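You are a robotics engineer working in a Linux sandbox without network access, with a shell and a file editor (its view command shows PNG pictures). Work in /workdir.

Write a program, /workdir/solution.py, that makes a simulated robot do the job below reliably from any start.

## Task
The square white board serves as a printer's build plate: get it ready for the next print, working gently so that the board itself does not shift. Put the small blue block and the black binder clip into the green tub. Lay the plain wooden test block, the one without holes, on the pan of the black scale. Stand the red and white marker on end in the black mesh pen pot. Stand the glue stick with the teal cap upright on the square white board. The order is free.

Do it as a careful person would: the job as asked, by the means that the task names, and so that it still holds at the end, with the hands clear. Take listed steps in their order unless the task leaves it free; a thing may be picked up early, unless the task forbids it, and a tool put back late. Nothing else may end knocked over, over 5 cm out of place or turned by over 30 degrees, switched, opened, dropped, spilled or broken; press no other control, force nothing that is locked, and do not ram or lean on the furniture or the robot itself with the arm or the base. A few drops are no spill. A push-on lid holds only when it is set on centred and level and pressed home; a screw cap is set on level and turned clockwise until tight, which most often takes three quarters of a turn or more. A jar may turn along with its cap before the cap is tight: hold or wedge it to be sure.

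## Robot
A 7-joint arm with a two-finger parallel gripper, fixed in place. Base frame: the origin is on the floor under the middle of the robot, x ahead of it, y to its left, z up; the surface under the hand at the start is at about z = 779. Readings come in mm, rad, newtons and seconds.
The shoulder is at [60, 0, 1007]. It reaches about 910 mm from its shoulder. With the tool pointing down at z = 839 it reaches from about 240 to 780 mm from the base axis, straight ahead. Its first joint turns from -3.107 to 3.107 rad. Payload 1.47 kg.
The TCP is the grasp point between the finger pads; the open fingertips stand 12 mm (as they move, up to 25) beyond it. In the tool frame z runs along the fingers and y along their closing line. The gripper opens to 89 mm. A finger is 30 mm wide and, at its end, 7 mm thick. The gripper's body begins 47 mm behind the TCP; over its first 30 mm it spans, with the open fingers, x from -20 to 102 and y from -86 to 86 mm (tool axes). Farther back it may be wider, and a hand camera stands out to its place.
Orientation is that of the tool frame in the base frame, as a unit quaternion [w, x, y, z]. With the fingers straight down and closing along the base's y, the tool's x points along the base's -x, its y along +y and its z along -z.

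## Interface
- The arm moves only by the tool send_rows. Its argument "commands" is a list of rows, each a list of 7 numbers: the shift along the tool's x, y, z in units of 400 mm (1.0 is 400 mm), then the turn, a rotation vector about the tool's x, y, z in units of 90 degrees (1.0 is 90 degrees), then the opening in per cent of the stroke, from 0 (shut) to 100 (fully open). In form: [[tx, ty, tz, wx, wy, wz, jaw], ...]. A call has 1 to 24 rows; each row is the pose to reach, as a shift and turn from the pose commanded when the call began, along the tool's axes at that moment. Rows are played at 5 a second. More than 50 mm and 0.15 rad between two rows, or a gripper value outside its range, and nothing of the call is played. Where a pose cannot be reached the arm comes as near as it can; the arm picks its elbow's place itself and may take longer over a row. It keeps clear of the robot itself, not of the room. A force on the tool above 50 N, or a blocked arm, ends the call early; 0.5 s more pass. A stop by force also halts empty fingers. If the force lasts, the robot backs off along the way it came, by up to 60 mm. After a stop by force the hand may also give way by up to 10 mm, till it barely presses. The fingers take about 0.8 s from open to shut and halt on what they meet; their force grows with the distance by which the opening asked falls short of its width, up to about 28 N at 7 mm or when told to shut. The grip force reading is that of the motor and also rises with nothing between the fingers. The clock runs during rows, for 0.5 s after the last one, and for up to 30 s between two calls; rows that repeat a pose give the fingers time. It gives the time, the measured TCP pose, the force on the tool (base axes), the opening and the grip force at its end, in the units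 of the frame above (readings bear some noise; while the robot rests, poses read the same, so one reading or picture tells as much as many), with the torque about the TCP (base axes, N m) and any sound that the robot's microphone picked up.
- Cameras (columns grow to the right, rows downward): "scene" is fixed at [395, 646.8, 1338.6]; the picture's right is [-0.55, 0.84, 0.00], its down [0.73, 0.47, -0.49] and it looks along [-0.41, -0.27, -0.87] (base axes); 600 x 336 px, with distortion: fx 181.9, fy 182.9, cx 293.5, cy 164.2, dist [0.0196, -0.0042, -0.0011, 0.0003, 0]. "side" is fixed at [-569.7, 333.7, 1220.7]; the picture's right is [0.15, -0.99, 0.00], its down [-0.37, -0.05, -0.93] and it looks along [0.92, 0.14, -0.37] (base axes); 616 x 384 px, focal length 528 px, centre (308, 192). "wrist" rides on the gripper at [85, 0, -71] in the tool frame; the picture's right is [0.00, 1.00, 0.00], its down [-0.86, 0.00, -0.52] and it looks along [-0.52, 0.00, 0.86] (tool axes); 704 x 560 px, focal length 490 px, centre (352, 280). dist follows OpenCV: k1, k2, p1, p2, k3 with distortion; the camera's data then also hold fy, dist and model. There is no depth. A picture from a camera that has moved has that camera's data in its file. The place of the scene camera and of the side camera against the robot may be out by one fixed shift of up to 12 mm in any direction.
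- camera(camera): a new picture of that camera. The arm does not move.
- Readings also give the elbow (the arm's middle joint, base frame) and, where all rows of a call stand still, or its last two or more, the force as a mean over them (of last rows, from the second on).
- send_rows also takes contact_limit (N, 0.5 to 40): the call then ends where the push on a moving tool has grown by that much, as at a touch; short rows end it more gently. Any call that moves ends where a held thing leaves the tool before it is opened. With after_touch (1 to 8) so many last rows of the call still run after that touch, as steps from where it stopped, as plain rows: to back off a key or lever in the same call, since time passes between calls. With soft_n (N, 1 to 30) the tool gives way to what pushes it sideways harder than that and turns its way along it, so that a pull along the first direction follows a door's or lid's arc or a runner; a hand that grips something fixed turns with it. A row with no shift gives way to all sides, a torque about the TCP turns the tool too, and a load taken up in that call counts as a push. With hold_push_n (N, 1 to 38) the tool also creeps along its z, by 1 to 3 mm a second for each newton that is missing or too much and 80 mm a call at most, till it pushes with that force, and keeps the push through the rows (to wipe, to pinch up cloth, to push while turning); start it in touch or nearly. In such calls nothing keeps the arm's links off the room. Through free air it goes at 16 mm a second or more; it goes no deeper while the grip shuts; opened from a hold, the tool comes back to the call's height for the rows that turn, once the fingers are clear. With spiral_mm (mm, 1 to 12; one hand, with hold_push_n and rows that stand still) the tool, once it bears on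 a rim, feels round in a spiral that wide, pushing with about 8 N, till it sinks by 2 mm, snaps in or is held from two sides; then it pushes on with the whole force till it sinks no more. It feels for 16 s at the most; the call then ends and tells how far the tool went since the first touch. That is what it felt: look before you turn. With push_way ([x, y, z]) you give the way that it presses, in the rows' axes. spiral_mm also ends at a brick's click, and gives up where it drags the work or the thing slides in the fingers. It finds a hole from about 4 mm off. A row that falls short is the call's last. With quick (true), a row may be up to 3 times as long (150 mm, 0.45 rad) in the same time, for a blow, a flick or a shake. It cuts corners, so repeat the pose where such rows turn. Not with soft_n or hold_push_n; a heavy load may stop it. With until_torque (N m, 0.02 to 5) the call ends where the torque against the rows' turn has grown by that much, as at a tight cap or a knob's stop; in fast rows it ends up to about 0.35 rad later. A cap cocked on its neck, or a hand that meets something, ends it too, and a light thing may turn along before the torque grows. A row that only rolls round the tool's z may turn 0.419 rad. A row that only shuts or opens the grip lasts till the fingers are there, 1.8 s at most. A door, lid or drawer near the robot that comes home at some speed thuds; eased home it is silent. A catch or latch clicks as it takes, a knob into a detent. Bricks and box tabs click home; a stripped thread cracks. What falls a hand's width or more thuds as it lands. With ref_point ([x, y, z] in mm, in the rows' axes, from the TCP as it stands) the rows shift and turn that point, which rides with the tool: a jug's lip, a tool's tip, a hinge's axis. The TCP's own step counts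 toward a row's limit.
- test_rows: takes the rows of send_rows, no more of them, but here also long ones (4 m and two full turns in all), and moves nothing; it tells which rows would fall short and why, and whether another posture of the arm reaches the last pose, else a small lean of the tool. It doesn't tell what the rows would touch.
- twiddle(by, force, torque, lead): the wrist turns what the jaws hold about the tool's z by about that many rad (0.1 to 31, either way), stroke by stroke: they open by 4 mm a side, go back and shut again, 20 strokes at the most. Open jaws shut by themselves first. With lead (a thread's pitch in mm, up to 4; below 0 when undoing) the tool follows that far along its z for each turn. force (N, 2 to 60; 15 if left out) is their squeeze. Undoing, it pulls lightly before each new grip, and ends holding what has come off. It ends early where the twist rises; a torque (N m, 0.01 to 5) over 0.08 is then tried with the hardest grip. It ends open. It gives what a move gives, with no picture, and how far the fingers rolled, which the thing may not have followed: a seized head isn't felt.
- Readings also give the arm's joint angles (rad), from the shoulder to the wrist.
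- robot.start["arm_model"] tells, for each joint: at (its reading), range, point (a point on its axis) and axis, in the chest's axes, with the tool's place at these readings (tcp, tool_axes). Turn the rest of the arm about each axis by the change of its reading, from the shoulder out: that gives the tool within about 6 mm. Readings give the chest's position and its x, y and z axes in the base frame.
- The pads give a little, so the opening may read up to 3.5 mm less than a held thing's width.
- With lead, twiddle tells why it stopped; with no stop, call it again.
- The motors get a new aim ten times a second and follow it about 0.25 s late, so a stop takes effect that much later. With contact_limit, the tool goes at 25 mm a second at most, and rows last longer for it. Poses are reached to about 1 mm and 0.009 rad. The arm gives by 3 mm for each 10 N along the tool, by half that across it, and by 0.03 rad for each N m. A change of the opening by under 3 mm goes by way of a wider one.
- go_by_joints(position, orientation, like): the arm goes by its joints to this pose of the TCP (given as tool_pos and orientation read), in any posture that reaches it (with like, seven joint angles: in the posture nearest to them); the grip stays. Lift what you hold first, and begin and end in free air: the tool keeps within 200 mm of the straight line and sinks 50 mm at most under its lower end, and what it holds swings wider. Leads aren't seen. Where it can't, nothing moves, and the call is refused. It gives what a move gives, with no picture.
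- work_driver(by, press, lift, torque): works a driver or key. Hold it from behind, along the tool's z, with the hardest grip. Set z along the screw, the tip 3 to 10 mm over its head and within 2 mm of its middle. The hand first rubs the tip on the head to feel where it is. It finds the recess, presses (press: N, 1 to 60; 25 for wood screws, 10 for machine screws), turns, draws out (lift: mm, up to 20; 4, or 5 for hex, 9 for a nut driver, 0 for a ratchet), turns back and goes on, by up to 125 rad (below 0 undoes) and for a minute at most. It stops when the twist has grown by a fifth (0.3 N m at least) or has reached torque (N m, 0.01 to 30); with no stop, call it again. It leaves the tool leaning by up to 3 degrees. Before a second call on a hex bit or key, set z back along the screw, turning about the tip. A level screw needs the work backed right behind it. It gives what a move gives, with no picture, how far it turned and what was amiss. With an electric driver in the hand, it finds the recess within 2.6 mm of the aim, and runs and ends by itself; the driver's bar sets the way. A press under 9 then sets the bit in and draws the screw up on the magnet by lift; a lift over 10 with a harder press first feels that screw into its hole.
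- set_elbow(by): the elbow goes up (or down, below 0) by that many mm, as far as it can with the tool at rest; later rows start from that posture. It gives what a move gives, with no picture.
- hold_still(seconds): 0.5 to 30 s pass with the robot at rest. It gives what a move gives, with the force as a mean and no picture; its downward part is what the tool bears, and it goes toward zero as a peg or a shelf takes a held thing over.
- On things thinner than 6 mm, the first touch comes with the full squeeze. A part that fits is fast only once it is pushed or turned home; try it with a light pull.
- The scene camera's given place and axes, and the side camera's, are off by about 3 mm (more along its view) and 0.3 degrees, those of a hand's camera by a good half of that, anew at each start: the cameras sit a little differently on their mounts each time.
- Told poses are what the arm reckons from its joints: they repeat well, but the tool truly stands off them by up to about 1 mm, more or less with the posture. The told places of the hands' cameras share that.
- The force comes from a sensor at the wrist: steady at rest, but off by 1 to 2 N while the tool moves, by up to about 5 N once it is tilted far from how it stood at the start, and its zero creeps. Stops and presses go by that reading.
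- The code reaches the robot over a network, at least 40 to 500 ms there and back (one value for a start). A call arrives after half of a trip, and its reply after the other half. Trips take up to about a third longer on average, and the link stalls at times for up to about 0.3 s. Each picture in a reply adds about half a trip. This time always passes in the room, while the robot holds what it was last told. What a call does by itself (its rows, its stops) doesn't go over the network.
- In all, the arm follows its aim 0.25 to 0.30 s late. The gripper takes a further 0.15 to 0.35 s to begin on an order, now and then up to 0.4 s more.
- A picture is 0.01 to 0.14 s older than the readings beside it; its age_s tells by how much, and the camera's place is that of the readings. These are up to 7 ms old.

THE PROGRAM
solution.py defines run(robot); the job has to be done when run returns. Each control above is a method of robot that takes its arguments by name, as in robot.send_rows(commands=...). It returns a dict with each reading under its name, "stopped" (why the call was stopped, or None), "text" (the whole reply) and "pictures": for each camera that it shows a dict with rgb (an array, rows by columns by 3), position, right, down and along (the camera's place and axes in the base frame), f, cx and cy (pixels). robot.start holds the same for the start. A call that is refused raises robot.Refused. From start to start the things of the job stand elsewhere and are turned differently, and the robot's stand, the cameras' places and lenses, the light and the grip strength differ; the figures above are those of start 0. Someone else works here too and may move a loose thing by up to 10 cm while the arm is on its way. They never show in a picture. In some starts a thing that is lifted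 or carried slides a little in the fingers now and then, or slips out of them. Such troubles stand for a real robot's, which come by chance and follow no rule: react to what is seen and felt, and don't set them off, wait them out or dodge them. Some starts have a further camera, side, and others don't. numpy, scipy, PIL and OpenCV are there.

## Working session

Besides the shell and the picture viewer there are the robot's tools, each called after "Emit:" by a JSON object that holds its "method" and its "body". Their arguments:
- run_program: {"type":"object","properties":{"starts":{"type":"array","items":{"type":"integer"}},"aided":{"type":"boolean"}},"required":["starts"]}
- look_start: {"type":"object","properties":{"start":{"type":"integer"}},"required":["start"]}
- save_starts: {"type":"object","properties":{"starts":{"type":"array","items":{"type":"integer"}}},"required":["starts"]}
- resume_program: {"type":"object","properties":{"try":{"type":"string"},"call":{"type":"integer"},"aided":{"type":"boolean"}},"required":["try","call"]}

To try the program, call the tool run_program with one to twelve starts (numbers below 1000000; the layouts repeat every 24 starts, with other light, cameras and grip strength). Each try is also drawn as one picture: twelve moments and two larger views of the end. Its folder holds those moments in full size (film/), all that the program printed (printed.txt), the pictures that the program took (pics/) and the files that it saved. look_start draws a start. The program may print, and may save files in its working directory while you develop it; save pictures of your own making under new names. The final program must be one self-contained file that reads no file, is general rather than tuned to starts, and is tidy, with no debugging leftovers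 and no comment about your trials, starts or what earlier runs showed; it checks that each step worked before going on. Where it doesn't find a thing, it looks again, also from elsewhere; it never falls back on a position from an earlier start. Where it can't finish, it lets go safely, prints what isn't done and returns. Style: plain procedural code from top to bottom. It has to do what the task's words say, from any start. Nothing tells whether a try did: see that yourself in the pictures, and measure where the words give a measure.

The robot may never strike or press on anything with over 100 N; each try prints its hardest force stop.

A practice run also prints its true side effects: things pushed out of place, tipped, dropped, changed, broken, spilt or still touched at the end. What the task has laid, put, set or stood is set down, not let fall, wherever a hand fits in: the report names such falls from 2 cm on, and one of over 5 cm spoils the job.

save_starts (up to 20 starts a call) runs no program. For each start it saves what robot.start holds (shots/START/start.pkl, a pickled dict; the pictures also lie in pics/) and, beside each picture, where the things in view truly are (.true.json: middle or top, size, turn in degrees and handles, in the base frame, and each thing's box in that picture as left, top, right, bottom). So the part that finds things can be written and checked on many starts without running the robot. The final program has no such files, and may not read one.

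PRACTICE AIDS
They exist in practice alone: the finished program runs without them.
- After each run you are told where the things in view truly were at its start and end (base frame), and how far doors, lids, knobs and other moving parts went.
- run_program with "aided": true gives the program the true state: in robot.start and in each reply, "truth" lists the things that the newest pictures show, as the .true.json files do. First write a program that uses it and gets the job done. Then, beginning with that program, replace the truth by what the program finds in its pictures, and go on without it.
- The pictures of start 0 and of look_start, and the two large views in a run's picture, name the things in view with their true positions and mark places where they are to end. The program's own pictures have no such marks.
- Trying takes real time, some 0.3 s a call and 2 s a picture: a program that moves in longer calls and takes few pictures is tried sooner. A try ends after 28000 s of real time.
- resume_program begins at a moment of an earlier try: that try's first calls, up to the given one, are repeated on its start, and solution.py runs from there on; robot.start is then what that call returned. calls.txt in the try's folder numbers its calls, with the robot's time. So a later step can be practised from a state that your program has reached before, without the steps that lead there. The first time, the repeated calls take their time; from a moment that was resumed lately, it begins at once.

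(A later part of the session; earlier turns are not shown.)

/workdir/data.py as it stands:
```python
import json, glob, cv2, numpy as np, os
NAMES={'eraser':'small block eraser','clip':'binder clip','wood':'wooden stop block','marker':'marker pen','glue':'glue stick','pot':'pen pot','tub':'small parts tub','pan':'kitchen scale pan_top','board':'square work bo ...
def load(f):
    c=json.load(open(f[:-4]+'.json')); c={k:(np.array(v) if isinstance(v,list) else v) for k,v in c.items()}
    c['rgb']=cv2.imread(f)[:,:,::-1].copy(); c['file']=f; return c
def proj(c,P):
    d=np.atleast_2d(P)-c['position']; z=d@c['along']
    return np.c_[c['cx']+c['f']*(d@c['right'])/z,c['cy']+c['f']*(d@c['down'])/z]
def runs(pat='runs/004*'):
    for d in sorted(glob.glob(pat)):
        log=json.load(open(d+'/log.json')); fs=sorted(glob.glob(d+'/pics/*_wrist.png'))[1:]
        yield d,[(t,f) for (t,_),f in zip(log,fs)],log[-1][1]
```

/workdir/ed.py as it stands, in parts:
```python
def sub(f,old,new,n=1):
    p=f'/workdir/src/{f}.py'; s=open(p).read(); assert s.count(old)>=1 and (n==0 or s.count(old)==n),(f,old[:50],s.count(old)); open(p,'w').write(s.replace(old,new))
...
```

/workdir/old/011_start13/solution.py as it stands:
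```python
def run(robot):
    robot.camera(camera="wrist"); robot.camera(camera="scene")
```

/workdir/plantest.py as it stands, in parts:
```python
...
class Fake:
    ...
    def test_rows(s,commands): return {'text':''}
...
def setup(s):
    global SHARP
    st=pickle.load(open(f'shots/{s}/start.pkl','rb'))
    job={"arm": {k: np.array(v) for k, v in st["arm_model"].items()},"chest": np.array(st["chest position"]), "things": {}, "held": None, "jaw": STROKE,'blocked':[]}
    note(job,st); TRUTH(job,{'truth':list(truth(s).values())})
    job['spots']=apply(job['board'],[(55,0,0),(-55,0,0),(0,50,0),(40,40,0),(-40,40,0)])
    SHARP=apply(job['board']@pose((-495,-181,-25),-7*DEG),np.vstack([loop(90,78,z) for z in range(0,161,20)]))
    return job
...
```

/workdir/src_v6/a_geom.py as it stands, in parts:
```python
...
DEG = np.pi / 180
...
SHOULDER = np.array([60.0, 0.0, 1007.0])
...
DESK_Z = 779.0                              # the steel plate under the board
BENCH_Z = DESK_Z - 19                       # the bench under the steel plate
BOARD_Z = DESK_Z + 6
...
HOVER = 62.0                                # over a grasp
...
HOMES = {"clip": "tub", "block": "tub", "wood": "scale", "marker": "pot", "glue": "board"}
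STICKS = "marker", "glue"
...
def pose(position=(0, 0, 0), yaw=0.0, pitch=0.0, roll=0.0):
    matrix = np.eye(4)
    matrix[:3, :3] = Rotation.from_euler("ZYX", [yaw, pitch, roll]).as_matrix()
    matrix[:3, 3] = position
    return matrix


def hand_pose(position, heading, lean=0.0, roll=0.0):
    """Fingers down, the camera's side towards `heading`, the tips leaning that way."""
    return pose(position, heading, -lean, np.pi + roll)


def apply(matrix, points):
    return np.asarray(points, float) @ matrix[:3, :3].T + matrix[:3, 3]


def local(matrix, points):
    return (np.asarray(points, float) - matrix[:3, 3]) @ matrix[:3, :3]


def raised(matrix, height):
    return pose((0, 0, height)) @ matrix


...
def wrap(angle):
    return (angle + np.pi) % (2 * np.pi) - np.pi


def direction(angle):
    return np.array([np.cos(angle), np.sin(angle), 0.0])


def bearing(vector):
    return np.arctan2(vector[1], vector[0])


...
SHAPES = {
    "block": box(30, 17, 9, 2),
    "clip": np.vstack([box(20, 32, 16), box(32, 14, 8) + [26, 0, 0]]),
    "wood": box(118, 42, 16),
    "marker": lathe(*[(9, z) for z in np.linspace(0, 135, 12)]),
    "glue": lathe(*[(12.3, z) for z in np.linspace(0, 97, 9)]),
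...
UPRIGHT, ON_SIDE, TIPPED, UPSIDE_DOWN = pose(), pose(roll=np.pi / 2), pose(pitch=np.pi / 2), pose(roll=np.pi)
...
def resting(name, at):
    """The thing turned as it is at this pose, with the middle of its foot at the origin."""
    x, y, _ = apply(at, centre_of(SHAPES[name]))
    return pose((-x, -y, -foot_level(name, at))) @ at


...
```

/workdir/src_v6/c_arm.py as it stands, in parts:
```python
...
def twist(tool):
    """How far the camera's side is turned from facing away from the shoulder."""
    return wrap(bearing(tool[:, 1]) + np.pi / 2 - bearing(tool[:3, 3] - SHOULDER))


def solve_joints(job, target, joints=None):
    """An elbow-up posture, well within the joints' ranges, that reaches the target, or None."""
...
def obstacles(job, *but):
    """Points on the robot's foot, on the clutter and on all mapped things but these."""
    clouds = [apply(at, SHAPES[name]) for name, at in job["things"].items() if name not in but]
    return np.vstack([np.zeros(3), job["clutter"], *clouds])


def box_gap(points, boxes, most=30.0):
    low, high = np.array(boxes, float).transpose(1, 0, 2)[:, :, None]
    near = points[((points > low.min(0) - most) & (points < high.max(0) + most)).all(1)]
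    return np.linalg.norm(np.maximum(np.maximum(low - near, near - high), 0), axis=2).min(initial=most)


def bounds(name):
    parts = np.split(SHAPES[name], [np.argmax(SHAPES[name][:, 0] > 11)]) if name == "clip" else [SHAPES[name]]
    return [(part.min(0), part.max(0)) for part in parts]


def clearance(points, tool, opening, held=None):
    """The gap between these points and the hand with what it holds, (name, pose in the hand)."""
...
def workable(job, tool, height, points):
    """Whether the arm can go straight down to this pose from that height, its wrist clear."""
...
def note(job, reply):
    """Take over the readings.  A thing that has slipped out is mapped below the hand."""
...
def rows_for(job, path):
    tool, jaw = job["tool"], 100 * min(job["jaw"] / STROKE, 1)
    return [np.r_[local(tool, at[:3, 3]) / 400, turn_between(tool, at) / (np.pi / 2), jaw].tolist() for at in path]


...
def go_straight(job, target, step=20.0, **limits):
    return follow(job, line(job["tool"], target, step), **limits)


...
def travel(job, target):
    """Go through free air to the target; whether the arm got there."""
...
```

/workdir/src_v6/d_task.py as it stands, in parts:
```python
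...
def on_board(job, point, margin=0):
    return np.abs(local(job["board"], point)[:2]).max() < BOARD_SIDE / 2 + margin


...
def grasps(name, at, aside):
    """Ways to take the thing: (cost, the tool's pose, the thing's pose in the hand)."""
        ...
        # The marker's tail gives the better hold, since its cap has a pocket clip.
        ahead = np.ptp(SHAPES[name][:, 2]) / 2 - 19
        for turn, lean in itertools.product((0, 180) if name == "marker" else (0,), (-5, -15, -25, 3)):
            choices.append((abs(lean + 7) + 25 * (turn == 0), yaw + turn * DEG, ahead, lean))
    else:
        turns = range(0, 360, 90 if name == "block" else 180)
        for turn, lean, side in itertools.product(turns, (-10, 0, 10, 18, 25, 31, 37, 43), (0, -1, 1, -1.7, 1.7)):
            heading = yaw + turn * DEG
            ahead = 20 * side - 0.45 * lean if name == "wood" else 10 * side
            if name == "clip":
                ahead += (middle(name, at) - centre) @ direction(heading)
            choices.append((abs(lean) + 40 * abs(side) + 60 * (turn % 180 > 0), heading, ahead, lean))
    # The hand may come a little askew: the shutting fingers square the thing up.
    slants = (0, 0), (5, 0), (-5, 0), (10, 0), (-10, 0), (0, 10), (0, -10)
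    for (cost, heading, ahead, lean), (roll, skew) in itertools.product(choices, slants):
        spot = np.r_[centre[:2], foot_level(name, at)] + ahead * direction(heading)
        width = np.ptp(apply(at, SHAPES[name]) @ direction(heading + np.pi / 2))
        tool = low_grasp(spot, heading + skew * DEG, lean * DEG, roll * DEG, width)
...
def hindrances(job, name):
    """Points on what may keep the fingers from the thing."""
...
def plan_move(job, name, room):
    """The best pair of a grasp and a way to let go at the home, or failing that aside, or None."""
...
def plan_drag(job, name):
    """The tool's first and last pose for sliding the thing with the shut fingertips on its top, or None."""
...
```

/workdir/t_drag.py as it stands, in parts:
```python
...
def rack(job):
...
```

```bash
cd /workdir && cat t_drag.py un.py build.sh src/z_exp.py ed.py; ls src
```

```text
exec(open('plantest.py').read().split("if __name__")[0])
def rack(job):
    b=job['board']; k=round(bearing(local(b,b[:3,3]*[2,2,1]))/(np.pi/2))
    sc=local(b,job['things']['scale'][:3,3])
    for k in range(4):
        B=b@pose(yaw=k*np.pi/2); s=local(B,job['things']['scale'][:3,3])
        if s[1]>200: break
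    job['board']=B
    axes=[np.linspace(a,c,2+int((c-a)/8.5)) for a,c in ((136,337),(-93,175),(31,39))]
    job['clutter']=apply(B,list(itertools.product(*axes)))
    return B
if __name__=='__main__':
  for s in range(24):
    job=setup(s); B=rack(job); out=[]
    for name in HOMES:
        t0=time.time(); at=job['things'][name]; p=plan_move(job,name,4)
        l=local(B,middle(name,at))
        out.append(f"{name[0]} ({l[0]:.0f},{l[1]:.0f},{np.degrees(wrap(lengthwise(name,at)-bearing(B[:,0]))):.0f}) "+('NONE' if p is None else f"g{clearance(hindrances(job,name),p['grasp'],p['opening']):.0f}"+'A'*p['aside']+'t'*int(p['opening']-p['width']<10)))
        if p: job['things'][name]=p['release']@p['hold']
    print(s,int(np.hypot(*(B[:2,3]-SHOULDER[:2]))),int(np.degrees(wrap(bearing(B[:,0])-bearing(B[:3,3]-SHOULDER)))),' | '.join(out))
"""load pictures of an unaided run"""
exec(open("replay.py").read())
from mont import mont
import pickle
def pics(d,ks=None,opening=89,white=np.array([215,200,180.])):
    fs=sorted(glob.glob(f'runs/{d}/pics/*_wrist.png'),key=lambda f:int(f.split('/')[-1].split('_')[0])); out=[]
    for k in ks:
        p=load(fs[k]); r,dn,al=p['right'],p['down'],p['along']
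        T=np.eye(4); c,s=np.cos(CAMERA_LEAN),np.sin(CAMERA_LEAN)
        T[:3,0]=-c*dn-s*al; T[:3,1]=r; T[:3,2]=-s*dn+c*al; T[:3,3]=p['position']-T[:3,:3]@CAMERA; p['tool']=T
        p['free']=1-cv2.dilate(silhouette(p,[apply(T,corners([b])) for b in finger_boxes(opening)]),disc(19)); develop(p,white); out.append(p)
    return out
def mkjob(d):
    st=pickle.load(open(sorted(glob.glob('shots/*/start.pkl'))[0],'rb'))
    job={"arm":{k:np.array(v) for k,v in st["arm_model"].items()},"chest":np.array(st["chest position"]),"things":{},"clutter":np.empty((0,3)),"jaw":89,'opening':89,'blocked':[],'held':None}
    P=job['survey']=pics(d,range(1,10)); job['board']=detect_slab(P,BOARD_SIDE,BOARD_SIDE,BOARD_Z,1)
    grid=apply(job["board"],level_grid((0,0),0,130,10)); job['white']=np.median(np.vstack([c[s] for c,s in [sample(p,p['rgb'],grid) for p in P]]),0)
    for p in P: develop(p,job['white'])
    return job
cd /workdir && cat src/{a_geom,b_vision,c_arm,d_task,z_harness}.py $@ > solution.py && python -c "exec(open('solution.py').read())"
for _k in ('clip','block','wood','marker'): pass
_wt = work_through
def work_through(job):
    job['undone'] = [n for n in job['undone'] if n == 'glue']; _wt(job)
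def sub(f,old,new,n=1):
    p=f'/workdir/src/{f}.py'; s=open(p).read(); assert s.count(old)>=1 and (n==0 or s.count(old)==n),(f,old[:50],s.count(old)); open(p,'w').write(s.replace(old,new))
def fn(f,name,new):
    import re
    p=f'/workdir/src/{f}.py'; s=open(p).read(); i=s.index(f'def {name}('); m=re.search(r'\n\n\n(?=\S)',s[i:]); j=i+m.start()+1 if m else len(s)
    open(p,'w').write(s[:i]+new.strip('\n')+'\n'+s[j:] if new else s[:i]+s[j+2:])
a_geom.py
b_vision.py
c_arm.py
d_task.py
z_drop.py
z_exp.py
z_faults.py
z_harness.py
z_swing.py
```

```bash
cd /workdir && cat plantest.py replay.py; cat src/z_harness.py | head -80; cat src/z_drop.py
```

```text
exec(open('solution.py').read())
import pickle,time,sys
from summ import truth
VERB=True; marker_sits_true=lambda j:True
class Fake:
    Refused=KeyError
    def __init__(s,job): s.job=job; s.rows=0; s.bad=0; s.zmax=0; s.near=999
    def test_rows(s,commands): return {'text':''}
    def go_by_joints(s,**k): raise KeyError
    def send_rows(s,commands,**kw):
        j=s.job; q=j['joints']; prev=j['tool']
        for r in commands:
            T=pose(np.array(r[:3])*400); T[:3,:3]=Rotation.from_rotvec(np.array(r[3:6])*np.pi/2).as_matrix(); T=j['tool']@T
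            assert np.linalg.norm(T[:3,3]-prev[:3,3])<49 and np.linalg.norm(turn_between(prev,T))<.145; prev=T
            n=solve_joints(j,T,q); s.bad+=n is None; (n is None and VERB and print("  bad",j["held"] and j["held"][0],T[:3,3].round(),q.round(2))); q=q if n is None else n
            s.near=min(s.near,clearance(SHARP,T,j['opening']))
            if j['held'] and not kw: s.rows+=1; s.zmax=max(s.zmax,foot_level(j['held'][0],T@j['held'][1]))
        x,y,z,w=Rotation.from_matrix(T[:3,:3]).as_quat()
        return {'tool_pos':T[:3,3],'orientation':[w,x,y,z],'joint angles':q,'opening':max(r[6]*.89,20),'stopped':'touch' if kw else None}
def setup(s):
    global SHARP
    st=pickle.load(open(f'shots/{s}/start.pkl','rb'))
    job={"arm": {k: np.array(v) for k, v in st["arm_model"].items()},"chest": np.array(st["chest position"]), "things": {}, "held": None, "jaw": STROKE,'blocked':[]}
    note(job,st); TRUTH(job,{'truth':list(truth(s).values())})
    job['spots']=apply(job['board'],[(55,0,0),(-55,0,0),(0,50,0),(40,40,0),(-40,40,0)])
    SHARP=apply(job['board']@pose((-495,-181,-25),-7*DEG),np.vstack([loop(90,78,z) for z in range(0,161,20)]))
    return job
if __name__=='__main__':
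  for s in range(24):
    job=setup(s); out=[]; t0=time.time(); near=999
    for name in HOMES:
        F=job['robot']=Fake(job); job['jaw']=89
        travel(job,view_pose(middle(name,job['things'][name]),300,0,25))
        p=plan_move(job,name,False)
        if p is None: out.append(name+' NONE'); continue
        _lines.clear(); job['jaw']=p['opening']; travel(job,raised(p['grasp'],HOVER)); job['held']=name,p['hold']; job['jaw']=0; set_down(job,name,p)
        d=lambda T:f"{np.degrees(np.arcsin(T[2,0])):.0f}/{np.degrees(twist(T)):.0f}"
        g=clearance(obstacles(job,name,"scale"),raised(p["release"],6),p["width"]+10,(name,p['hold']))
        out.append(f"{name[0]} {d(p['grasp'])}>{d(p['release'])} "+(f"g{g:.0f} " if g<12 else '')+f"n{F.rows}"+(f" w{forward(job,solve_joints(job,p[chr(114)+"elease"]))[1][4:6,2].round()}" if name=="marker" else "")+' BAD'*(F.bad>0)+f' z{F.zmax:.0f}'*int(F.zmax>(912 if name=='marker' else 856))+' HELD'*bool(job['held']))
        job['things'][name]=p['release']@p['hold']; job['held']=None; near=min(near,F.near)
    print(s,'|'.join(out).replace('-0/','0/'),'sh',int(near),round(time.time()-t0))
"""helpers to replay a run's pictures offline"""
import json,glob,sys,time
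from data import load
src=''.join(open(f'src/{n}.py').read() for n in ('a_geom','b_vision','c_arm','d_task','z_harness'))
exec(src)
def pictures_of(d):
    C=json.load(open(d+'/calls.json')); fs=sorted(glob.glob(d+'/pics/*_wrist.png'),key=lambda f:int(f.split('/')[-1].split('_')[0]))[1:]; job={'things':{}}; k=0; out=[]
    for c in C:
        TRUTH(job,{'truth':list(c['truth'].values())})
        if 'tool_pos' in c:
            w,x,y,z=c['orientation']; tool=pose(c['tool_pos']); tool[:3,:3]=Rotation.from_quat([x,y,z,w]).as_matrix(); op=c['opening']
        if c['call']=='camera':
            out.append(dict(file=fs[k],tool=tool,opening=op,true=dict(job['things']),board=job.get('board'),n=c['n'],k=k+1)); k+=1
    return out
def ready(e,white):
    p=load(e['file']); p.update(e)
    p['free']=1-cv2.dilate(silhouette(p,[apply(e['tool'],corners([b])) for b in finger_boxes(e['opening'])]),disc(19)); develop(p,white); return p
def white_of(P):
    v=[]
    for e in P[:9]:
        p=ready(e,np.full(3,200.)); a,b=sample(p,p['rgb'],apply(P[-1]['board'],level_grid((0,0),0,130,10))); v.append(a[b])
    return np.median(np.vstack(v),0)
def entries(name,margin=60,dedupe=True):
    import pickle
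    out=[]
    for d,P in pickle.load(open('v/set.pkl','rb')).items():
        seen=[]
        for e in P:
            if name not in e['raw']: continue
            c=middle(name,e['true'][name]); u=project(e['cam'],c)
            if not(margin<u[0]<704-margin and margin<u[1]<560-margin) or e['opening']<80: continue
            key=np.r_[c,e['cam']['position']]
            if dedupe and any(np.abs(key-k).max()<12 for k in seen): continue
            seen.append(key); e['u']=u; out.append(e)
    return out
def prep(e):
    p=ready(e,e['white'])
    if e['trim'] is not None: p['position']=p['position']+e['tool'][:3,:3]@e['trim']
    return p


# ---- practice harness
import json as _json, time as _time
np.set_printoptions(suppress=True)
_N = {'small block eraser': 'block', 'binder clip': 'clip', 'wooden stop block': 'wood', 'marker pen': 'marker', 'glue stick': 'glue',
      'pen pot': 'pot', 'small parts tub': 'tub', 'kitchen scale pan': 'scale', 'square work board': 'board'}
_lines = []; _calls = []; _last = {}; _T = {'things': {}}
def LOG(*a):
    _lines.append(' '.join(str(np.round(x, 2)) if isinstance(x, (float, np.ndarray, np.floating)) else str(x) for x in a))
def TRUTH(job, r):
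    for t in r['truth']:
        n = _N.get(t['name'])
        if not n: continue
        c = t.get('centre', t.get('top')); a = t['yaw'] * DEG
        z = 760 if n == 'scale' else t['foot_top_z'][0] if 'foot_top_z' in t else c[2] - (4 if n == 'pot' else 18)
        P = pose((c[0], c[1], z), a)
        if n == 'clip': P = P @ pose((0, -16, 0), np.pi / 2)
        if n == 'scale': P = P @ pose((0, -18, 0))
        if n in STICKS and t['foot_top_z'][1] - z < 40: P = P @ pose(yaw=np.pi / 2 * (n == "glue")) @ resting(n, TIPPED)
        if n == 'board': job['board'] = raised(P, 6)
        else: job['things'][n] = P
def CHECK(name, at, *more):
    t = _T['things'].get(name); e = ''
    if t is not None:
        c = lambda P: apply(P, (SHAPES[name].min(0) + SHAPES[name].max(0)) / 2)
        ax = 2 if name in STICKS and not stands(name, at) else 0
        a = wrap(bearing(at[:, ax]) - bearing(t[:, ax]))
        a = 0 if name == 'pot' or stands(name, at) else wrap(2 * a) / 2 if name in ('block', 'wood', 'tub') else a
        d = c(at) - c(t); e = f"{'BIGERR' if np.linalg.norm(d) > (15 if isinstance(more[0], str) else 6) or abs(a) > .15 and not isinstance(more[0], str) else 'err'} {d.round(1).tolist()} {a / DEG:.0f}"
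    LOG('found', name, middle(name, at).round(), e, *more)
class _Spy:
    def __init__(s, robot):
        s.r = robot; s.start = robot.start; s.Refused = robot.Refused; s.n = 0; s.rec('start', {}, robot.start)
    def rec(s, name, kw, r):
        e = {k: v for k, v in r.items() if k not in ('pictures', 'text', 'arm_model', 'truth')}
        e['call'] = name; e['n'] = s.n
        e['truth'] = {_N[t['name']]: t for t in r.get('truth', []) if t['name'] in _N and (t['name'] != 'pen pot' or 'top' in t)}
        _calls.append(e); TRUTH(_T, {'truth': list(e['truth'].values())})
        if 'tool_pos' in r:
            LOG(f"  #{s.n} {name} {len(kw.get('commands', []))} t{r['clock']} {r['tool_pos']} o{r['opening']} F{r['contact_force']} q{np.round(r['joint angles'], 1).tolist()}", (r['stopped'] or '')[:90], [l for l in r['text'].split('\n') if 'sound' in l or 'hear' in l] or '')
        elif name == 'test_rows':
            if 'every' not in r['text']: LOG(f"  #{s.n} test", r['text'][:300])
        else: LOG(f"  #{s.n} {name} pic{sum(c['call'] == 'camera' for c in _calls)}")
        for k, t in e['truth'].items():
            v = np.array([*t.get('centre', t.get('top')), t['yaw'], t.get('tilt', 0)])
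            if k not in _last or np.abs(v - _last[k]).max() > 1.5:
                _last[k] = v; LOG('      true', k, v.astype(int).tolist())
    def __getattr__(s, name):
        def call(**kw):
            try: r = getattr(s.r, name)(**kw)
            except s.Refused as e:
                LOG('  REFUSED', name, str(e)[:200]); raise
            s.n += 1; s.rec(name, kw, r); return r
        return call
_run = run
def run(robot):
    t0 = _time.process_time()
    try: _run(_Spy(robot))
    finally:
        LOG('cpu', _time.process_time() - t0)
        open('log.txt', 'w').write('\n'.join(_lines) + '\n'); _json.dump(_calls, open('calls.json', 'w'), default=lambda o: np.asarray(o).tolist())


# ---- practice only: let go high over tub and pot
_touch = touch_down
def touch_down(job, target, beyond):
    if job["held"] and HOMES[job["held"][0]] in VESSELS and not job.get('dropped' + job["held"][0]):
        job['dropped' + job["held"][0]] = True
        held = job["held"]; job["held"] = None
        set_jaw(job, job["opening"] + 10); job["held"] = held; set_jaw(job, 0)
        return True
    return _touch(job, target, beyond)
```

```bash
cd /workdir && cat > mc.py <<'EOF'
"""mc.py name where n seed: how often is there a plan for a thing that has come to lie at random"""
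exec(open('replay.py').read().split('def pictures_of')[0])
_p=open('plantest.py').read().split("if __name__")[0].split('\n',1)[1]; exec(_p)
exec(open('t_drag.py').read().split("if __name__=='__main__'")[0].split('\n',1)[1])
def lying(name,xy,yaw,z):
    return pose((*xy,z),yaw)@resting(name,TIPPED if name in STICKS else pose())
if __name__=='__main__':
    job=setup(15); rack(job)
    print(job['things']['pot'][:3,3])
    job['things']['pot'][:2,3]=370,-128
    job['things']['marker']=lying('marker',(337,-68),2*DEG,779)
    for aside in (False,True):
        at=job['things']['marker']; pts=hindrances(job,'marker')
        G=grasps('marker',at,aside); ok=[g for g in G if clearance(pts,g[1],27)>1]
        print(aside,len(G),len(ok),sum(solve_joints(job,g[1]) is not None for g in ok),sum(workable(job,g[1],HOVER,pts) for g in ok), [int(np.degrees(twist(g[1]))) for g in ok][:5])
    for s in range(24):
        job=setup(s); B=rack(job); print(s,job['things']['pot'][:2,3],local(B,job['things']['pot'][:3,3]).round(),local(B,job['things']['tub'][:3,3]).round(),local(B,job['things']['glue'][:3,3]).round(), local(B,np.zeros(3)).round())
EOF
python mc.py
```

```text
[ 370. -128.  779.]
False 56 26 0 0 [-161, -161, -160, -162, -159]
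True 560 25 0 0 [11, 10, 14, 11, 9]
0 [413. 306.] [-107. -223.   -6.] [-133.  306.  -25.] [ 163. -245.   -6.] [-614. -139. -785.]
1 [615.  24.] [-265. -263.   -6.] [-202.  322.  -25.] [ -27. -313.   -6.] [-709.  163. -785.]
2 [ 426. -105.] [-190. -251.   -6.] [-172.  322.  -25.] [  90. -198.   -6.] [-615. -138. -785.]
3 [506. 395.] [  21. -228.   -6.] [-191.  291.  -25.] [ -52. -315.   -6.] [-614. -139. -785.]
4 [503. 317.] [ -86. -279.   -6.] [-196.  257.  -25.] [ 107. -214.   -6.] [-664. -138. -785.]
5 [441. 218.] [-200. -253.   -6.] [-125.  308.  -25.] [ 121. -344.   -6.] [-663.  -87. -785.]
6 [601. 163.] [-176. -256.   -6.] [-223.  324.  -25.] [ -74. -219.   -6.] [-710.   63. -785.]
7 [420. 252.] [-141. -266.   -6.] [-167.  306.  -25.] [-244. -221.   -6.] [-614. -139. -785.]
8 [306. 257.] [-217. -180.   -6.] [-123.  316.  -25.] [ 177. -192.   -6.] [-614. -139. -785.]
9 [509. -87.] [-107. -234.   -6.] [-261.  299.  -25.] [ 110. -333.   -6.] [-615. -138. -785.]
10 [370. -60.] [-246. -205.   -6.] [-249.  281.  -25.] [ 223. -288.   -6.] [-615. -138. -785.]
11 [569. 395.] [  65. -273.   -6.] [-137.  289.  -25.] [ 184. -278.   -6.] [-614. -139. -785.]
12 [316. -71.] [-251. -266.   -6.] [-188.  301.  -25.] [ 104. -288.   -6.] [-565. -189. -785.]
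13 [373. 211.] [-253. -209.   -6.] [-228.  322.  -25.] [-226. -316.   -6.] [-663.  -87. -785.]
14 [529. 392.] [ -14. -246.   -6.] [-247.  267.  -25.] [  70. -324.   -6.] [-664. -138. -785.]
15 [ 370. -128.] [-247. -273.   -6.] [-248.  321.  -25.] [ 105. -243.   -6.] [-615. -138. -785.]
16 [443. -48.] [-222. -193.   -6.] [-125.  295.  -25.] [-125. -318.   -6.] [-664. -137. -785.]
17 [484. 194.] [-188. -301.   -6.] [-235.  318.  -25.] [ 137. -239.   -6.] [-663.  -87. -785.]
18 [471. -31.] [ -95. -228.   -6.] [-135.  269.  -25.] [  61. -209.   -6.] [-565. -189. -785.]
19 [ 529. -114.] [ -88. -262.   -6.] [-238.  295.  -25.] [   4. -326.   -6.] [-615. -138. -785.]
20 [418. -43.] [-247. -188.   -6.] [-252.  331.  -25.] [ -32. -251.   -6.] [-664. -137. -785.]
21 [392. 305.] [-122. -209.   -6.] [-189.  285.  -25.] [-127. -322.   -6.] [-614. -139. -785.]
22 [479. 354.] [ -76. -236.   -6.] [-137.  285.  -25.] [ 212. -293.   -6.] [-664. -138. -785.]
23 [385. 305.] [-177. -203.   -6.] [-154.  259.  -25.] [  66. -348.   -6.] [-664. -138. -785.]
```

```bash
cd /workdir && cat > mc2.py <<'EOF'
exec(open('mc.py').read().split("if __name__=='__main__':\n    job=setup(15)")[0])
from multiprocessing import Pool
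name,near,n=sys.argv[1],sys.argv[2],int(sys.argv[3])
def case(i):
    rng=np.random.default_rng(i); s=i%24
    job=setup(s); B=rack(job)
    order=list(HOMES)
    for o in order[:order.index(name)]: job['things'].pop(o)
    for _ in range(1000):
        c=job['things'][near][:2,3]+rng.uniform(-140,140,2); yaw=rng.uniform(0,2*np.pi)
        l=local(B,(*c,0)); z=BOARD_Z if on_board(job,(*c,0)) else BENCH_Z if l[1]>156 else DESK_Z
        if l[0]<-330: continue
        at=lying(name,c,yaw,z)
        if len(sys.argv)>4: at=pose((*c,z))
        P=apply(job['things'][near],SHAPES[near]); P[:,2]=z+5
        if np.linalg.norm(c-job['things'][near][:2,3])<45: continue
        g=box_gap(local(at,P),bounds(name),99)
        others=obstacles(job,name,near); others[:,2]=z+5
        if 1<g<35 and box_gap(local(at,others),bounds(name))>1: break
    job['things'][name]=at; t=time.time()
    p=plan_move(job,name,4); r='aside' if p and p['aside'] else 'ok'
    if p is None:
        r='drag' if plan_drag(job,name) else 'tight' if plan_move(job,name,1) else 'NONE'
    return i,s,r,round(g),(c-job['things'][near][:2,3]).round().tolist(),round(np.degrees(wrap(yaw-bearing(np.r_[c,0]-SHOULDER)))),round(np.linalg.norm(c-SHOULDER[:2])),round(time.time()-t)
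with Pool(2) as pool: R=pool.map(case,range(n))
from collections import Counter
print(Counter(r[2] for r in R), 'max t',max(r[-1] for r in R))
for r in R:
    if r[2] in('NONE',): print(r)
EOF
export OMP_NUM_THREADS=1; time python mc2.py marker pot 96
```

```text
Counter({'ok': 81, 'NONE': 9, 'aside': 5, 'tight': 1}) max t 8
(10, 10, 'NONE', 3, [21.0, 71.0], -64, 331, 4)
(14, 14, 'NONE', 26, [73.0, 61.0], 128, 706, 2)
(16, 16, 'NONE', 4, [-97.0, 54.0], -16, 286, 8)
(36, 12, 'NONE', 4, [-27.0, 51.0], -171, 230, 2)
(44, 20, 'NONE', 8, [-63.0, 51.0], -85, 296, 5)
(60, 12, 'NONE', 7, [-51.0, 50.0], 13, 207, 3)
(80, 8, 'NONE', 14, [30.0, -58.0], -171, 341, 2)
(85, 13, 'NONE', 10, [-95.0, -11.0], -179, 296, 6)
(90, 18, 'NONE', 6, [-36.0, 51.0], -176, 376, 2)
real	0m58.572s
user	1m41.785s
sys	0m0.149s
```

```bash
cd /workdir && python - <<'EOF'
from ed import *
sub('d_task','''            ahead = 20 * side - 0.45 * lean if name == "wood" else 10 * side
''','''            ahead = side * {"wood": 20, "marker": 28, "glue": 17}.get(name, 10) - 0.45 * lean * (name == "wood")
''')
EOF
export OMP_NUM_THREADS=1; time python mc2.py marker pot 96
```

```text
Counter({'ok': 81, 'NONE': 7, 'aside': 6, 'tight': 2}) max t 7
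(10, 10, 'NONE', 3, [21.0, 71.0], -64, 331, 5)
(14, 14, 'NONE', 26, [73.0, 61.0], 128, 706, 2)
(16, 16, 'NONE', 4, [-97.0, 54.0], -16, 286, 7)
(36, 12, 'NONE', 4, [-27.0, 51.0], -171, 230, 3)
(60, 12, 'NONE', 7, [-51.0, 50.0], 13, 207, 4)
(85, 13, 'NONE', 10, [-95.0, -11.0], -179, 296, 5)
(90, 18, 'NONE', 6, [-36.0, 51.0], -176, 376, 4)
real	1m0.524s
user	1m44.121s
sys	0m0.107s
```

```bash
cd /workdir && export OMP_NUM_THREADS=1; python mc.py | head -3 | tail -2; for a in "glue pot 48" "glue pot 48 s" "block tub 48" "clip tub 48" "wood scale 48" "wood pot 48" "marker glue 48"; do echo "== $a"; python mc2.py $a; done
```

```text
False 56 26 0 0 [-161, -161, -160, -162, -159]
True 560 72 0 0 [17, 15, 15, 12, 18]
== glue pot 48
Counter({'aside': 23, 'ok': 20, 'NONE': 5}) max t 8
(8, 8, 'NONE', 22, [30.0, -78.0], 15, 329, 4)
(16, 16, 'NONE', 21, [-97.0, 54.0], -16, 286, 8)
(20, 20, 'NONE', 20, [-71.0, 10.0], 86, 289, 2)
(36, 12, 'NONE', 1, [-27.0, 51.0], -171, 230, 2)
(44, 20, 'NONE', 5, [-63.0, 51.0], -85, 296, 4)
== glue pot 48 s
Counter({'ok': 42, 'NONE': 4, 'tight': 2}) max t 2
(20, 20, 'NONE', 10, [-62.0, -11.0], 54, 301, 1)
(34, 10, 'NONE', 14, [-53.0, 48.0], -131, 258, 2)
(36, 12, 'NONE', 2, [-27.0, 51.0], -171, 230, 1)
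(39, 15, 'NONE', 4, [-54.0, 22.0], -53, 277, 1)
== block tub 48
Counter({'ok': 46, 'NONE': 1, 'tight': 1}) max t 6
(23, 23, 'NONE', 4, [35.0, 68.0], -80, 711, 6)
== clip tub 48
Counter({'ok': 38, 'drag': 6, 'aside': 4}) max t 3
== wood scale 48
Counter({'ok': 26, 'NONE': 22}) max t 8
(0, 0, 'NONE', 11, [-135.0, 88.0], -123, 880, 2)
(4, 4, 'NONE', 10, [-108.0, 111.0], -99, 939, 2)
(5, 5, 'NONE', 15, [123.0, 138.0], -171, 978, 2)
(10, 10, 'NONE', 5, [128.0, 91.0], 86, 917, 2)
(11, 11, 'NONE', 20, [-95.0, 139.0], 76, 931, 2)
(12, 12, 'NONE', 22, [125.0, 118.0], -84, 924, 2)
(13, 13, 'NONE', 26, [-125.0, 120.0], -120, 914, 2)
(14, 14, 'NONE', 10, [47.0, -131.0], -19, 722, 6)
(15, 15, 'NONE', 3, [133.0, 79.0], -91, 915, 1)
(16, 16, 'NONE', 9, [103.0, 113.0], -49, 950, 2)
(19, 19, 'NONE', 20, [117.0, 120.0], 120, 925, 2)
(21, 21, 'NONE', 10, [37.0, -137.0], 155, 672, 6)
(22, 22, 'NONE', 11, [127.0, 122.0], 103, 987, 3)
(29, 5, 'NONE', 8, [82.0, -95.0], 168, 745, 7)
(31, 7, 'NONE', 17, [-135.0, 96.0], -129, 889, 2)
(36, 12, 'NONE', 6, [112.0, 120.0], 80, 915, 2)
(38, 14, 'NONE', 18, [89.0, 131.0], 53, 986, 2)
(40, 16, 'NONE', 4, [124.0, 125.0], -114, 974, 2)
(41, 17, 'NONE', 7, [133.0, 120.0], -50, 964, 3)
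(42, 18, 'NONE', 20, [-24.0, -128.0], 144, 655, 8)
(43, 19, 'NONE', 4, [137.0, -30.0], 59, 861, 3)
(47, 23, 'NONE', 23, [-111.0, 131.0], 27, 959, 2)
== wood pot 48
Counter({'ok': 38, 'aside': 5, 'drag': 4, 'NONE': 1}) max t 11
(14, 14, 'NONE', 9, [101.0, 40.0], 160, 715, 5)
== marker glue 48
Counter({'ok': 30, 'aside': 10, 'NONE': 5, 'tight': 3}) max t 4
(1, 1, 'NONE', 33, [92.0, -25.0], -171, 858, 1)
(5, 5, 'NONE', 22, [96.0, -30.0], 153, 844, 1)
(31, 7, 'NONE', 29, [-8.0, 50.0], -32, 359, 4)
(34, 10, 'NONE', 22, [100.0, 23.0], 14, 887, 1)
(41, 17, 'NONE', 2, [23.0, 78.0], 21, 834, 1)
```

```bash
cd /workdir && cat > t_near.py <<'EOF'
exec(open('mc.py').read().split("if __name__=='__main__':\n    job=setup(15)")[0])
job=setup(15); rack(job); print(job['arm']['range'].round(2).tolist())
for r in (180,200,220,240,260,280,300):
    print(r,[ (lambda q: None if q is None else q[[1,3,5]].round(2).tolist())(solve_joints(job,hand_pose((60+r,0,z),0,l*DEG))) for z,l in ((800,0),(882,0),(800,-10),(882,-10),(882,-20))])
job['things']['marker']=at=lying('marker',(337,-68),2*DEG,779); pts=hindrances(job,'marker')
for g in grasps('marker',at,True):
    if clearance(pts,g[1],27)>1 and abs(g[1][2,1])<.01: print(g[1][:3,3].round(),np.degrees(np.arcsin(g[1][2,:2])).round(),round(np.degrees(twist(g[1]))),round(clearance(pts,g[1],27)),end='; ')
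EOF
python t_near.py
```

```text
[[-3.05, 3.05], [-2.02, 2.06], [-3.05, 3.05], [-0.05, 3.16], [-3.05, 3.05], [-1.66, 3.11], [-3.05, 3.05]]
180 [None, None, None, None, None]
200 [None, None, None, None, None]
220 [None, None, None, None, None]
240 [None, None, None, None, None]
260 [None, None, None, None, None]
280 [None, None, None, None, None]
300 [None, None, None, None, [-0.17, 2.45, 1.21]]
[288. -70. 809.] [25.  0.] 19 4; [288. -70. 809.] [25.  0.] 29 3; [288. -69. 809.] [25.  0.] 9 7; [307. -69. 809.] [31.  0.] 18 2; [307. -69. 809.] [31.  0.] 8 5; [287. -70. 809.] [31.  0.] 19 12; [287. -70. 809.] [31.  0.] 29 10; [287. -69. 809.] [31.  0.] 9 15; [305. -69. 809.] [37.  0.] 18 9; [305. -70. 809.] [37.  0.] 28 5; [305. -68. 809.] [37.  0.] 8 13; [286. -70. 809.] [37.  0.] 19 20; [286. -70. 809.] [37.  0.] 29 17; [286. -69. 809.] [37.  0.] 9 24; [303. -69. 809.] [43.  0.] 18 15; [303. -70. 809.] [43.  0.] 28 11; [303. -68. 809.] [43.  0.] 8 16; [284. -70. 809.] [43.  0.] 19 29; [284. -71. 809.] [43.  0.] 30 25; [284. -69. 809.] [43.  0.] 9 30; [309. -69. 807.] [-10.   0.] -163 9; [309. -69. 807.] [-10.   0.] -173 13; [289. -70. 807.] [-10.   0.] -161 17; [289. -70. 807.] [-10.   0.] -151 14; [289. -70. 807.] [-10.   0.] -171 18; [309. -69. 805.] [-0.  0.] -173 5; [289. -70. 805.] [-0.  0.] -161 5; [289. -70. 805.] [0. 0.] -151 5; [289. -70. 805.] [-0.  0.] -171 5; 
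```

```bash
cd /workdir && cat > src/z_reach.py <<'EOF'

def run(robot):
    job = {"robot": robot, "arm": {k: np.array(v) for k, v in robot.start["arm_model"].items()} if "arm_model" in robot.start else None,
           "chest": np.array(robot.start["chest position"]), "things": {}, "clutter": np.empty((0, 3)), "held": None, "jaw": 40}
    note(job, robot.start)
    print(travel(job, hand_pose((420, 100, 930), bearing([360, 100]))), job["joints"].round(2))
    h = bearing([360, 100])
    for lean, tw in ((0, 0), (-15, 0), (0, 150), (15, 150), (25, 0), (0, 90)):
        for z in (890, 810):
            out = []
            for r in (340, 320, 300, 280, 260, 240, 220, 200):
                T = hand_pose(SHOULDER * [1, 1, 0] + r * direction(h) + [0, 0, z], h + tw * DEG, lean * DEG)
                t = robot.test_rows(commands=rows_for(job, [raised(T, 930 - z), T]))["text"]
                out.append(f"{r}:{'x' if 'would fall short' in t else 'ok'}")
                if r == 240 and z == 810 and 'would fall short' in t: print(t[:500])
            print(lean, tw, z, out)
    for r in (340, 320, 300, 280, 260, 240, 220):
        T = hand_pose(SHOULDER * [1, 1, 0] + r * direction(h) + [0, 0, 900], h)
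        go_straight(job, T); print(r, (job["tool"] - T)[:3, 3].round(), job["joints"].round(2), job["stopped"])
EOF
bash build.sh src/z_reach.py
```

```text
(no output)
```

Emit:
{"method": "resume_program", "body": {"try": "038_start255", "call": 274}}

```text
start 255: the program ran to its end; ended at 382 s after 105 calls; force stops 0; side effects: none; picture: runs/039_start255/film.png
truly, at the start (base frame, mm): small block eraser middle [520.0, 240.0, 789.0], turned -90.0 degrees; small parts tub middle [358.0, 466.0, 787.0], turned -14.0 degrees; binder clip middle [490.0, 116.0, 793.0], turned 9.0 degrees; wooden stop block middle [680.0, 210.0, 793.0], turned -90.0 degrees; kitchen scale pan top [698.0, 440.0, 778.0], turned -90.0 degrees; marker pen middle [533.0, 28.0, 794.0], turned -150.0 degrees; pen pot top [370.0, -128.0, 783.0], turned -89.0 degrees; glue stick middle [721.0, -92.0, 827.0], turned 171.0 degrees; square work board middle [612.0, 149.0, 782.0], turned -89.0 degrees; steel ruler middle [403.0, 179.0, 780.0], turned -90.0 degrees; pen pot middle [370.0, -128.0, 828.0], turned -89.0 degrees; sticky note middle [600.0, 148.0, 785.0], turned -84.0 degrees
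truly, at the end (base frame, mm): small block eraser middle [330.0, 472.0, 768.0], turned -13.0 degrees; small parts tub middle [358.0, 466.0, 787.0], turned -14.0 degrees; binder clip middle [364.0, 463.0, 772.0], turned -14.0 degrees; wooden stop block middle [698.0, 439.0, 786.0], turned -106.0 degrees; kitchen scale pan top [698.0, 440.0, 778.0], turned -90.0 degrees; marker pen middle [337.0, -68.0, 789.0], turned 2.0 degrees; pen pot top [370.0, -128.0, 783.0], turned -89.0 degrees; glue stick middle [721.0, -92.0, 827.0], turned 171.0 degrees; square work board middle [612.0, 149.0, 782.0], turned -89.0 degrees; steel ruler middle [403.0, 179.0, 780.0], turned -90.0 degrees; pen pot middle [370.0, -128.0, 828.0], turned -89.0 degrees; thick black cable middle [383.0, -231.0, 753.0]; sticky note middle [600.0, 148.0, 785.0], turned -84.0 degrees; thick cable connector middle [584.0, -224.0, 788.0], turned 27.0 degrees; bin handle middle [436.0, 291.0, 555.0], turned to -0.0 degrees (shut 0.0, open 150.0)
truly, parts that move: sharpener rotor turns from 0 (shut) to 360 (open) degrees: -0 at the start, -0 to -0 on the way, -0 at the end; kitchen scale tare button slides from 0 (shut) to 2 (open) mm: -0 at the start, -0 to -0 on the way, -0 at the end; bin handle turns from 0 (shut) to 150 (open) degrees: -0 at the start, -0 to -0 on the way, -0 at the end
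True [ 0.13 -0.28  0.13  2.44  0.04  0.98 -0.04]
0 0 890 ['340:ok', '320:ok', '300:ok', '280:ok', '260:ok', '240:ok', '220:ok', '200:ok']
0 0 810 ['340:ok', '320:ok', '300:ok', '280:ok', '260:ok', '240:ok', '220:ok', '200:ok']
-15 0 890 ['340:ok', '320:ok', '300:ok', '280:ok', '260:ok', '240:ok', '220:ok', '200:ok']
-15 0 810 ['340:ok', '320:ok', '300:ok', '280:ok', '260:ok', '240:ok', '220:ok', '200:ok']
0 150 890 ['340:ok', '320:ok', '300:ok', '280:ok', '260:ok', '240:ok', '220:ok', '200:ok']
0 150 810 ['340:ok', '320:ok', '300:ok', '280:ok', '260:ok', '240:ok', '220:ok', '200:ok']
15 150 890 ['340:ok', '320:ok', '300:ok', '280:ok', '260:ok', '240:ok', '220:ok', '200:ok']
15 150 810 ['340:ok', '320:ok', '300:ok', '280:ok', '260:ok', '240:ok', '220:ok', '200:ok']
25 0 890 ['340:ok', '320:ok', '300:ok', '280:ok', '260:ok', '240:ok', '220:x', '200:x']
would fall short: row 2 (row 2: joint 2, 4 at its end (1 is at the shoulder); short by 80.0 mm and 0.0 rad; another posture of the arm reaches the last pose)
25 0 810 ['340:ok', '320:ok', '300:ok', '280:ok', '260:x', '240:x', '220:x', '200:x']
0 90 890 ['340:ok', '320:ok', '300:ok', '280:ok', '260:ok', '240:ok', '220:ok', '200:ok']
0 90 810 ['340:ok', '320:ok', '300:ok', '280:ok', '260:ok', '240:ok', '220:ok', '200:ok']
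340 [-0. -0.  0.] [ 0.1  -0.36  0.16  2.6   0.07  0.9  -0.05] None
320 [-0. -0. -1.] [ 0.12 -0.44  0.15  2.66  0.09  0.91 -0.08] None
300 [0. 0. 1.] [ 0.12 -0.52  0.15  2.72  0.09  0.94 -0.08] None
280 [0. 1. 0.] [ 0.13 -0.6   0.14  2.77  0.1   0.97 -0.08] None
260 [ 0. -1. -0.] [ 0.14 -0.7   0.13  2.83  0.1   1.   -0.09] None
240 [ 0. -0. -0.] [ 0.15 -0.8   0.13  2.88  0.1   1.05 -0.09] None
220 [-1.  1. -0.] [ 0.15 -0.9   0.12  2.93  0.11  1.12 -0.08] None
```

```bash
cd /workdir && grep -h "^JOINT_HIGH" runs/0*/solution.py src_v*/a_geom.py | uniq -c; grep -l "^JOINT_HIGH.*2.48" runs/0*/solution.py | head -1; python - <<'EOF'
import pickle,glob,numpy as np
print({str(np.round(pickle.load(open(f,'rb'))['arm_model']['range'],2).tolist()) for f in glob.glob('shots/*/start.pkl')})
EOF
grep -h "would fall short" runs/00*/log.txt runs/00*/printed.txt 2>/dev/null | sed 's/.*(row [0-9]*: //' | cut -c1-70 | sort | uniq -c | sort -rn | head; ls *.md notes* 2>/dev/null
```

```text
     28 JOINT_HIGH = np.array([2.6, 1.9, 1.3, 2.48, 2.7, 2.3, 2.85])
    117 JOINT_HIGH = np.array([2.6, 1.9, 1.3, 2.48, 2.7, 2.3, 2.97])
runs/005_start0/solution.py
{'[[-3.05, 3.05], [-2.02, 2.06], [-3.05, 3.05], [-0.05, 3.16], [-3.05, 3.05], [-1.66, 3.11], [-3.05, 3.05]]'}
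      5 the arm would meet the robot's body; short by 9.0 mm and 0.017 rad; an
      4 the arm would meet the robot's body; short by 10.0 mm and 0.017 rad; a
      3 the arm would meet the robot's body; short by 6.0 mm and 0.017 rad; an
      3 the arm would meet the robot's body; short by 5.0 mm and 0.017 rad; an
      2 the arm would meet the robot's body; short by 8.0 mm and 0.017 rad; an
      2 the arm would meet the robot's body; short by 7.0 mm and 0.017 rad; an
      2 joint 1, 7 at its end (1 is at the shoulder); short by 2.0 mm and 1.46
      1 the arm would meet the robot's body; short by 4.0 mm and 0.0 rad; anot
      1 the arm would meet the robot's body; short by 13.0 mm and 0.017 rad; a
      1 the arm would meet the robot's body; short by 12.0 mm and 0.017 rad; a
```

```bash
cd /workdir; grep -B2 "robot's body" runs/00*/log.txt | cut -c1-230 | head -24
```

```text
runs/007_start111/log.txt-  #292 camera pic74
runs/007_start111/log.txt-  #294 send_rows 24 t431.3 [232.6, 524.7, 1185.7] o88.9 F[0.1, -1.1, -0.7] q[1.1, -0.1, 0.1, 1.8, 0.0, 1.0, -0.0]  
runs/007_start111/log.txt:  #295 test would fall short: row 18, 19, 20, 21 (row 18: the arm would meet the robot's body; short by 9.0 mm and 0.017 rad; another posture of the arm reaches the last pose)
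--
runs/007_start111/log.txt-  #398 camera pic106
runs/007_start111/log.txt-  #400 send_rows 24 t557.7 [235.7, 525.5, 1185.1] o88.9 F[0.3, -1.2, -0.5] q[0.9, -0.1, 0.3, 1.8, 0.1, 1.0, -0.1]  
runs/007_start111/log.txt:  #401 test would fall short: row 18, 19, 20, 21 (row 18: the arm would meet the robot's body; short by 9.0 mm and 0.017 rad; another posture of the arm reaches the last pose)
--
runs/007_start111/log.txt-  #501 camera pic137
runs/007_start111/log.txt-  #503 send_rows 24 t679.5 [231.5, 526.1, 1185.7] o88.9 F[0.2, -1.5, -0.4] q[0.6, -0.2, 0.6, 1.8, 0.1, 1.0, -0.1]  
runs/007_start111/log.txt:  #504 test would fall short: row 21 (row 21: the arm would meet the robot's body; short by 4.0 mm and 0.0 rad; another posture of the arm reaches the last pose)
--
runs/007_start111/log.txt-  #662 camera pic186
runs/007_start111/log.txt-  #664 send_rows 24 t858.8 [235.6, 526.4, 1186.0] o88.9 F[0.2, -1.9, 0.4] q[1.2, -0.1, 0.1, 1.8, 0.0, 1.0, -0.0]  
runs/007_start111/log.txt:  #665 test would fall short: row 19, 20, 21 (row 19: the arm would meet the robot's body; short by 9.0 mm and 0.017 rad; another posture of the arm reaches the last pose)
--
runs/007_start111/log.txt-  #765 camera pic217
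runs/007_start111/log.txt-  #767 send_rows 24 t979.1 [233.6, 525.9, 1183.9] o88.9 F[0.4, -1.5, -0.4] q[0.9, -0.1, 0.3, 1.8, 0.1, 1.0, -0.0]  
runs/007_start111/log.txt:  #768 test would fall short: row 19, 20, 21 (row 19: the arm would meet the robot's body; short by 9.0 mm and 0.017 rad; another posture of the arm reaches the last pose)
--
runs/007_start111/log.txt-  #924 camera pic266
runs/007_start111/log.txt-  #926 send_rows 24 t1154.5 [233.1, 524.5, 1184.6] o88.9 F[1.0, -2.1, -0.2] q[1.1, -0.1, 0.1, 1.8, 0.0, 1.0, -0.0]  
runs/007_start111/log.txt:  #927 test would fall short: row 18, 19, 20, 21 (row 18: the arm would meet the robot's body; short by 10.0 mm and 0.017 rad; another posture of the arm reaches the last pose)
--
```

```bash
cd /workdir && ls runs | head -8 | tr '\n' ' '; grep -h -i "short\|2\.[4-9][0-9]*, " runs/00[1-3]*/printed.txt | cut -c1-260 | head -20; grep -h "^JOINT\|^LO\|^HI\|2\.48\|2\.5" runs/00[1-4]*/solution.py | sort | uniq -c | cut -c1-200; python - <<'EOF'
import json,glob,numpy as np
m=[]
for f in glob.glob('runs/*/calls.json'):
    m+=[c['joint angles'][3] for c in json.load(open(f)) if 'joint angles' in c]
print(len(m),np.percentile(m,[50,90,99,99.9,100]))
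EOF
```

```text
003_start0 004_start48 004_start49 004_start50 004_start51 004_start52 004_start53 004_start54 {'stopped': None, 'text': 'would fall short: row 2, 3 (row 2: the arm is stretched; short by 36.0 mm and 0.0 rad; no clear posture reaches the last pose from here)', 'would fall short': 'row 2, 3 (row 2: the arm is stretched; short by 36.0 mm and 0.0 rad; no c
elbow: [142.9, 92.9, 1276.9]
joints allow a turn about the tool's z of: [2.967, -3.665]
elbow: [172.9, 119.9, 1255.2]
16624 [1.817    2.297    2.459    2.738754 2.859   ]
```

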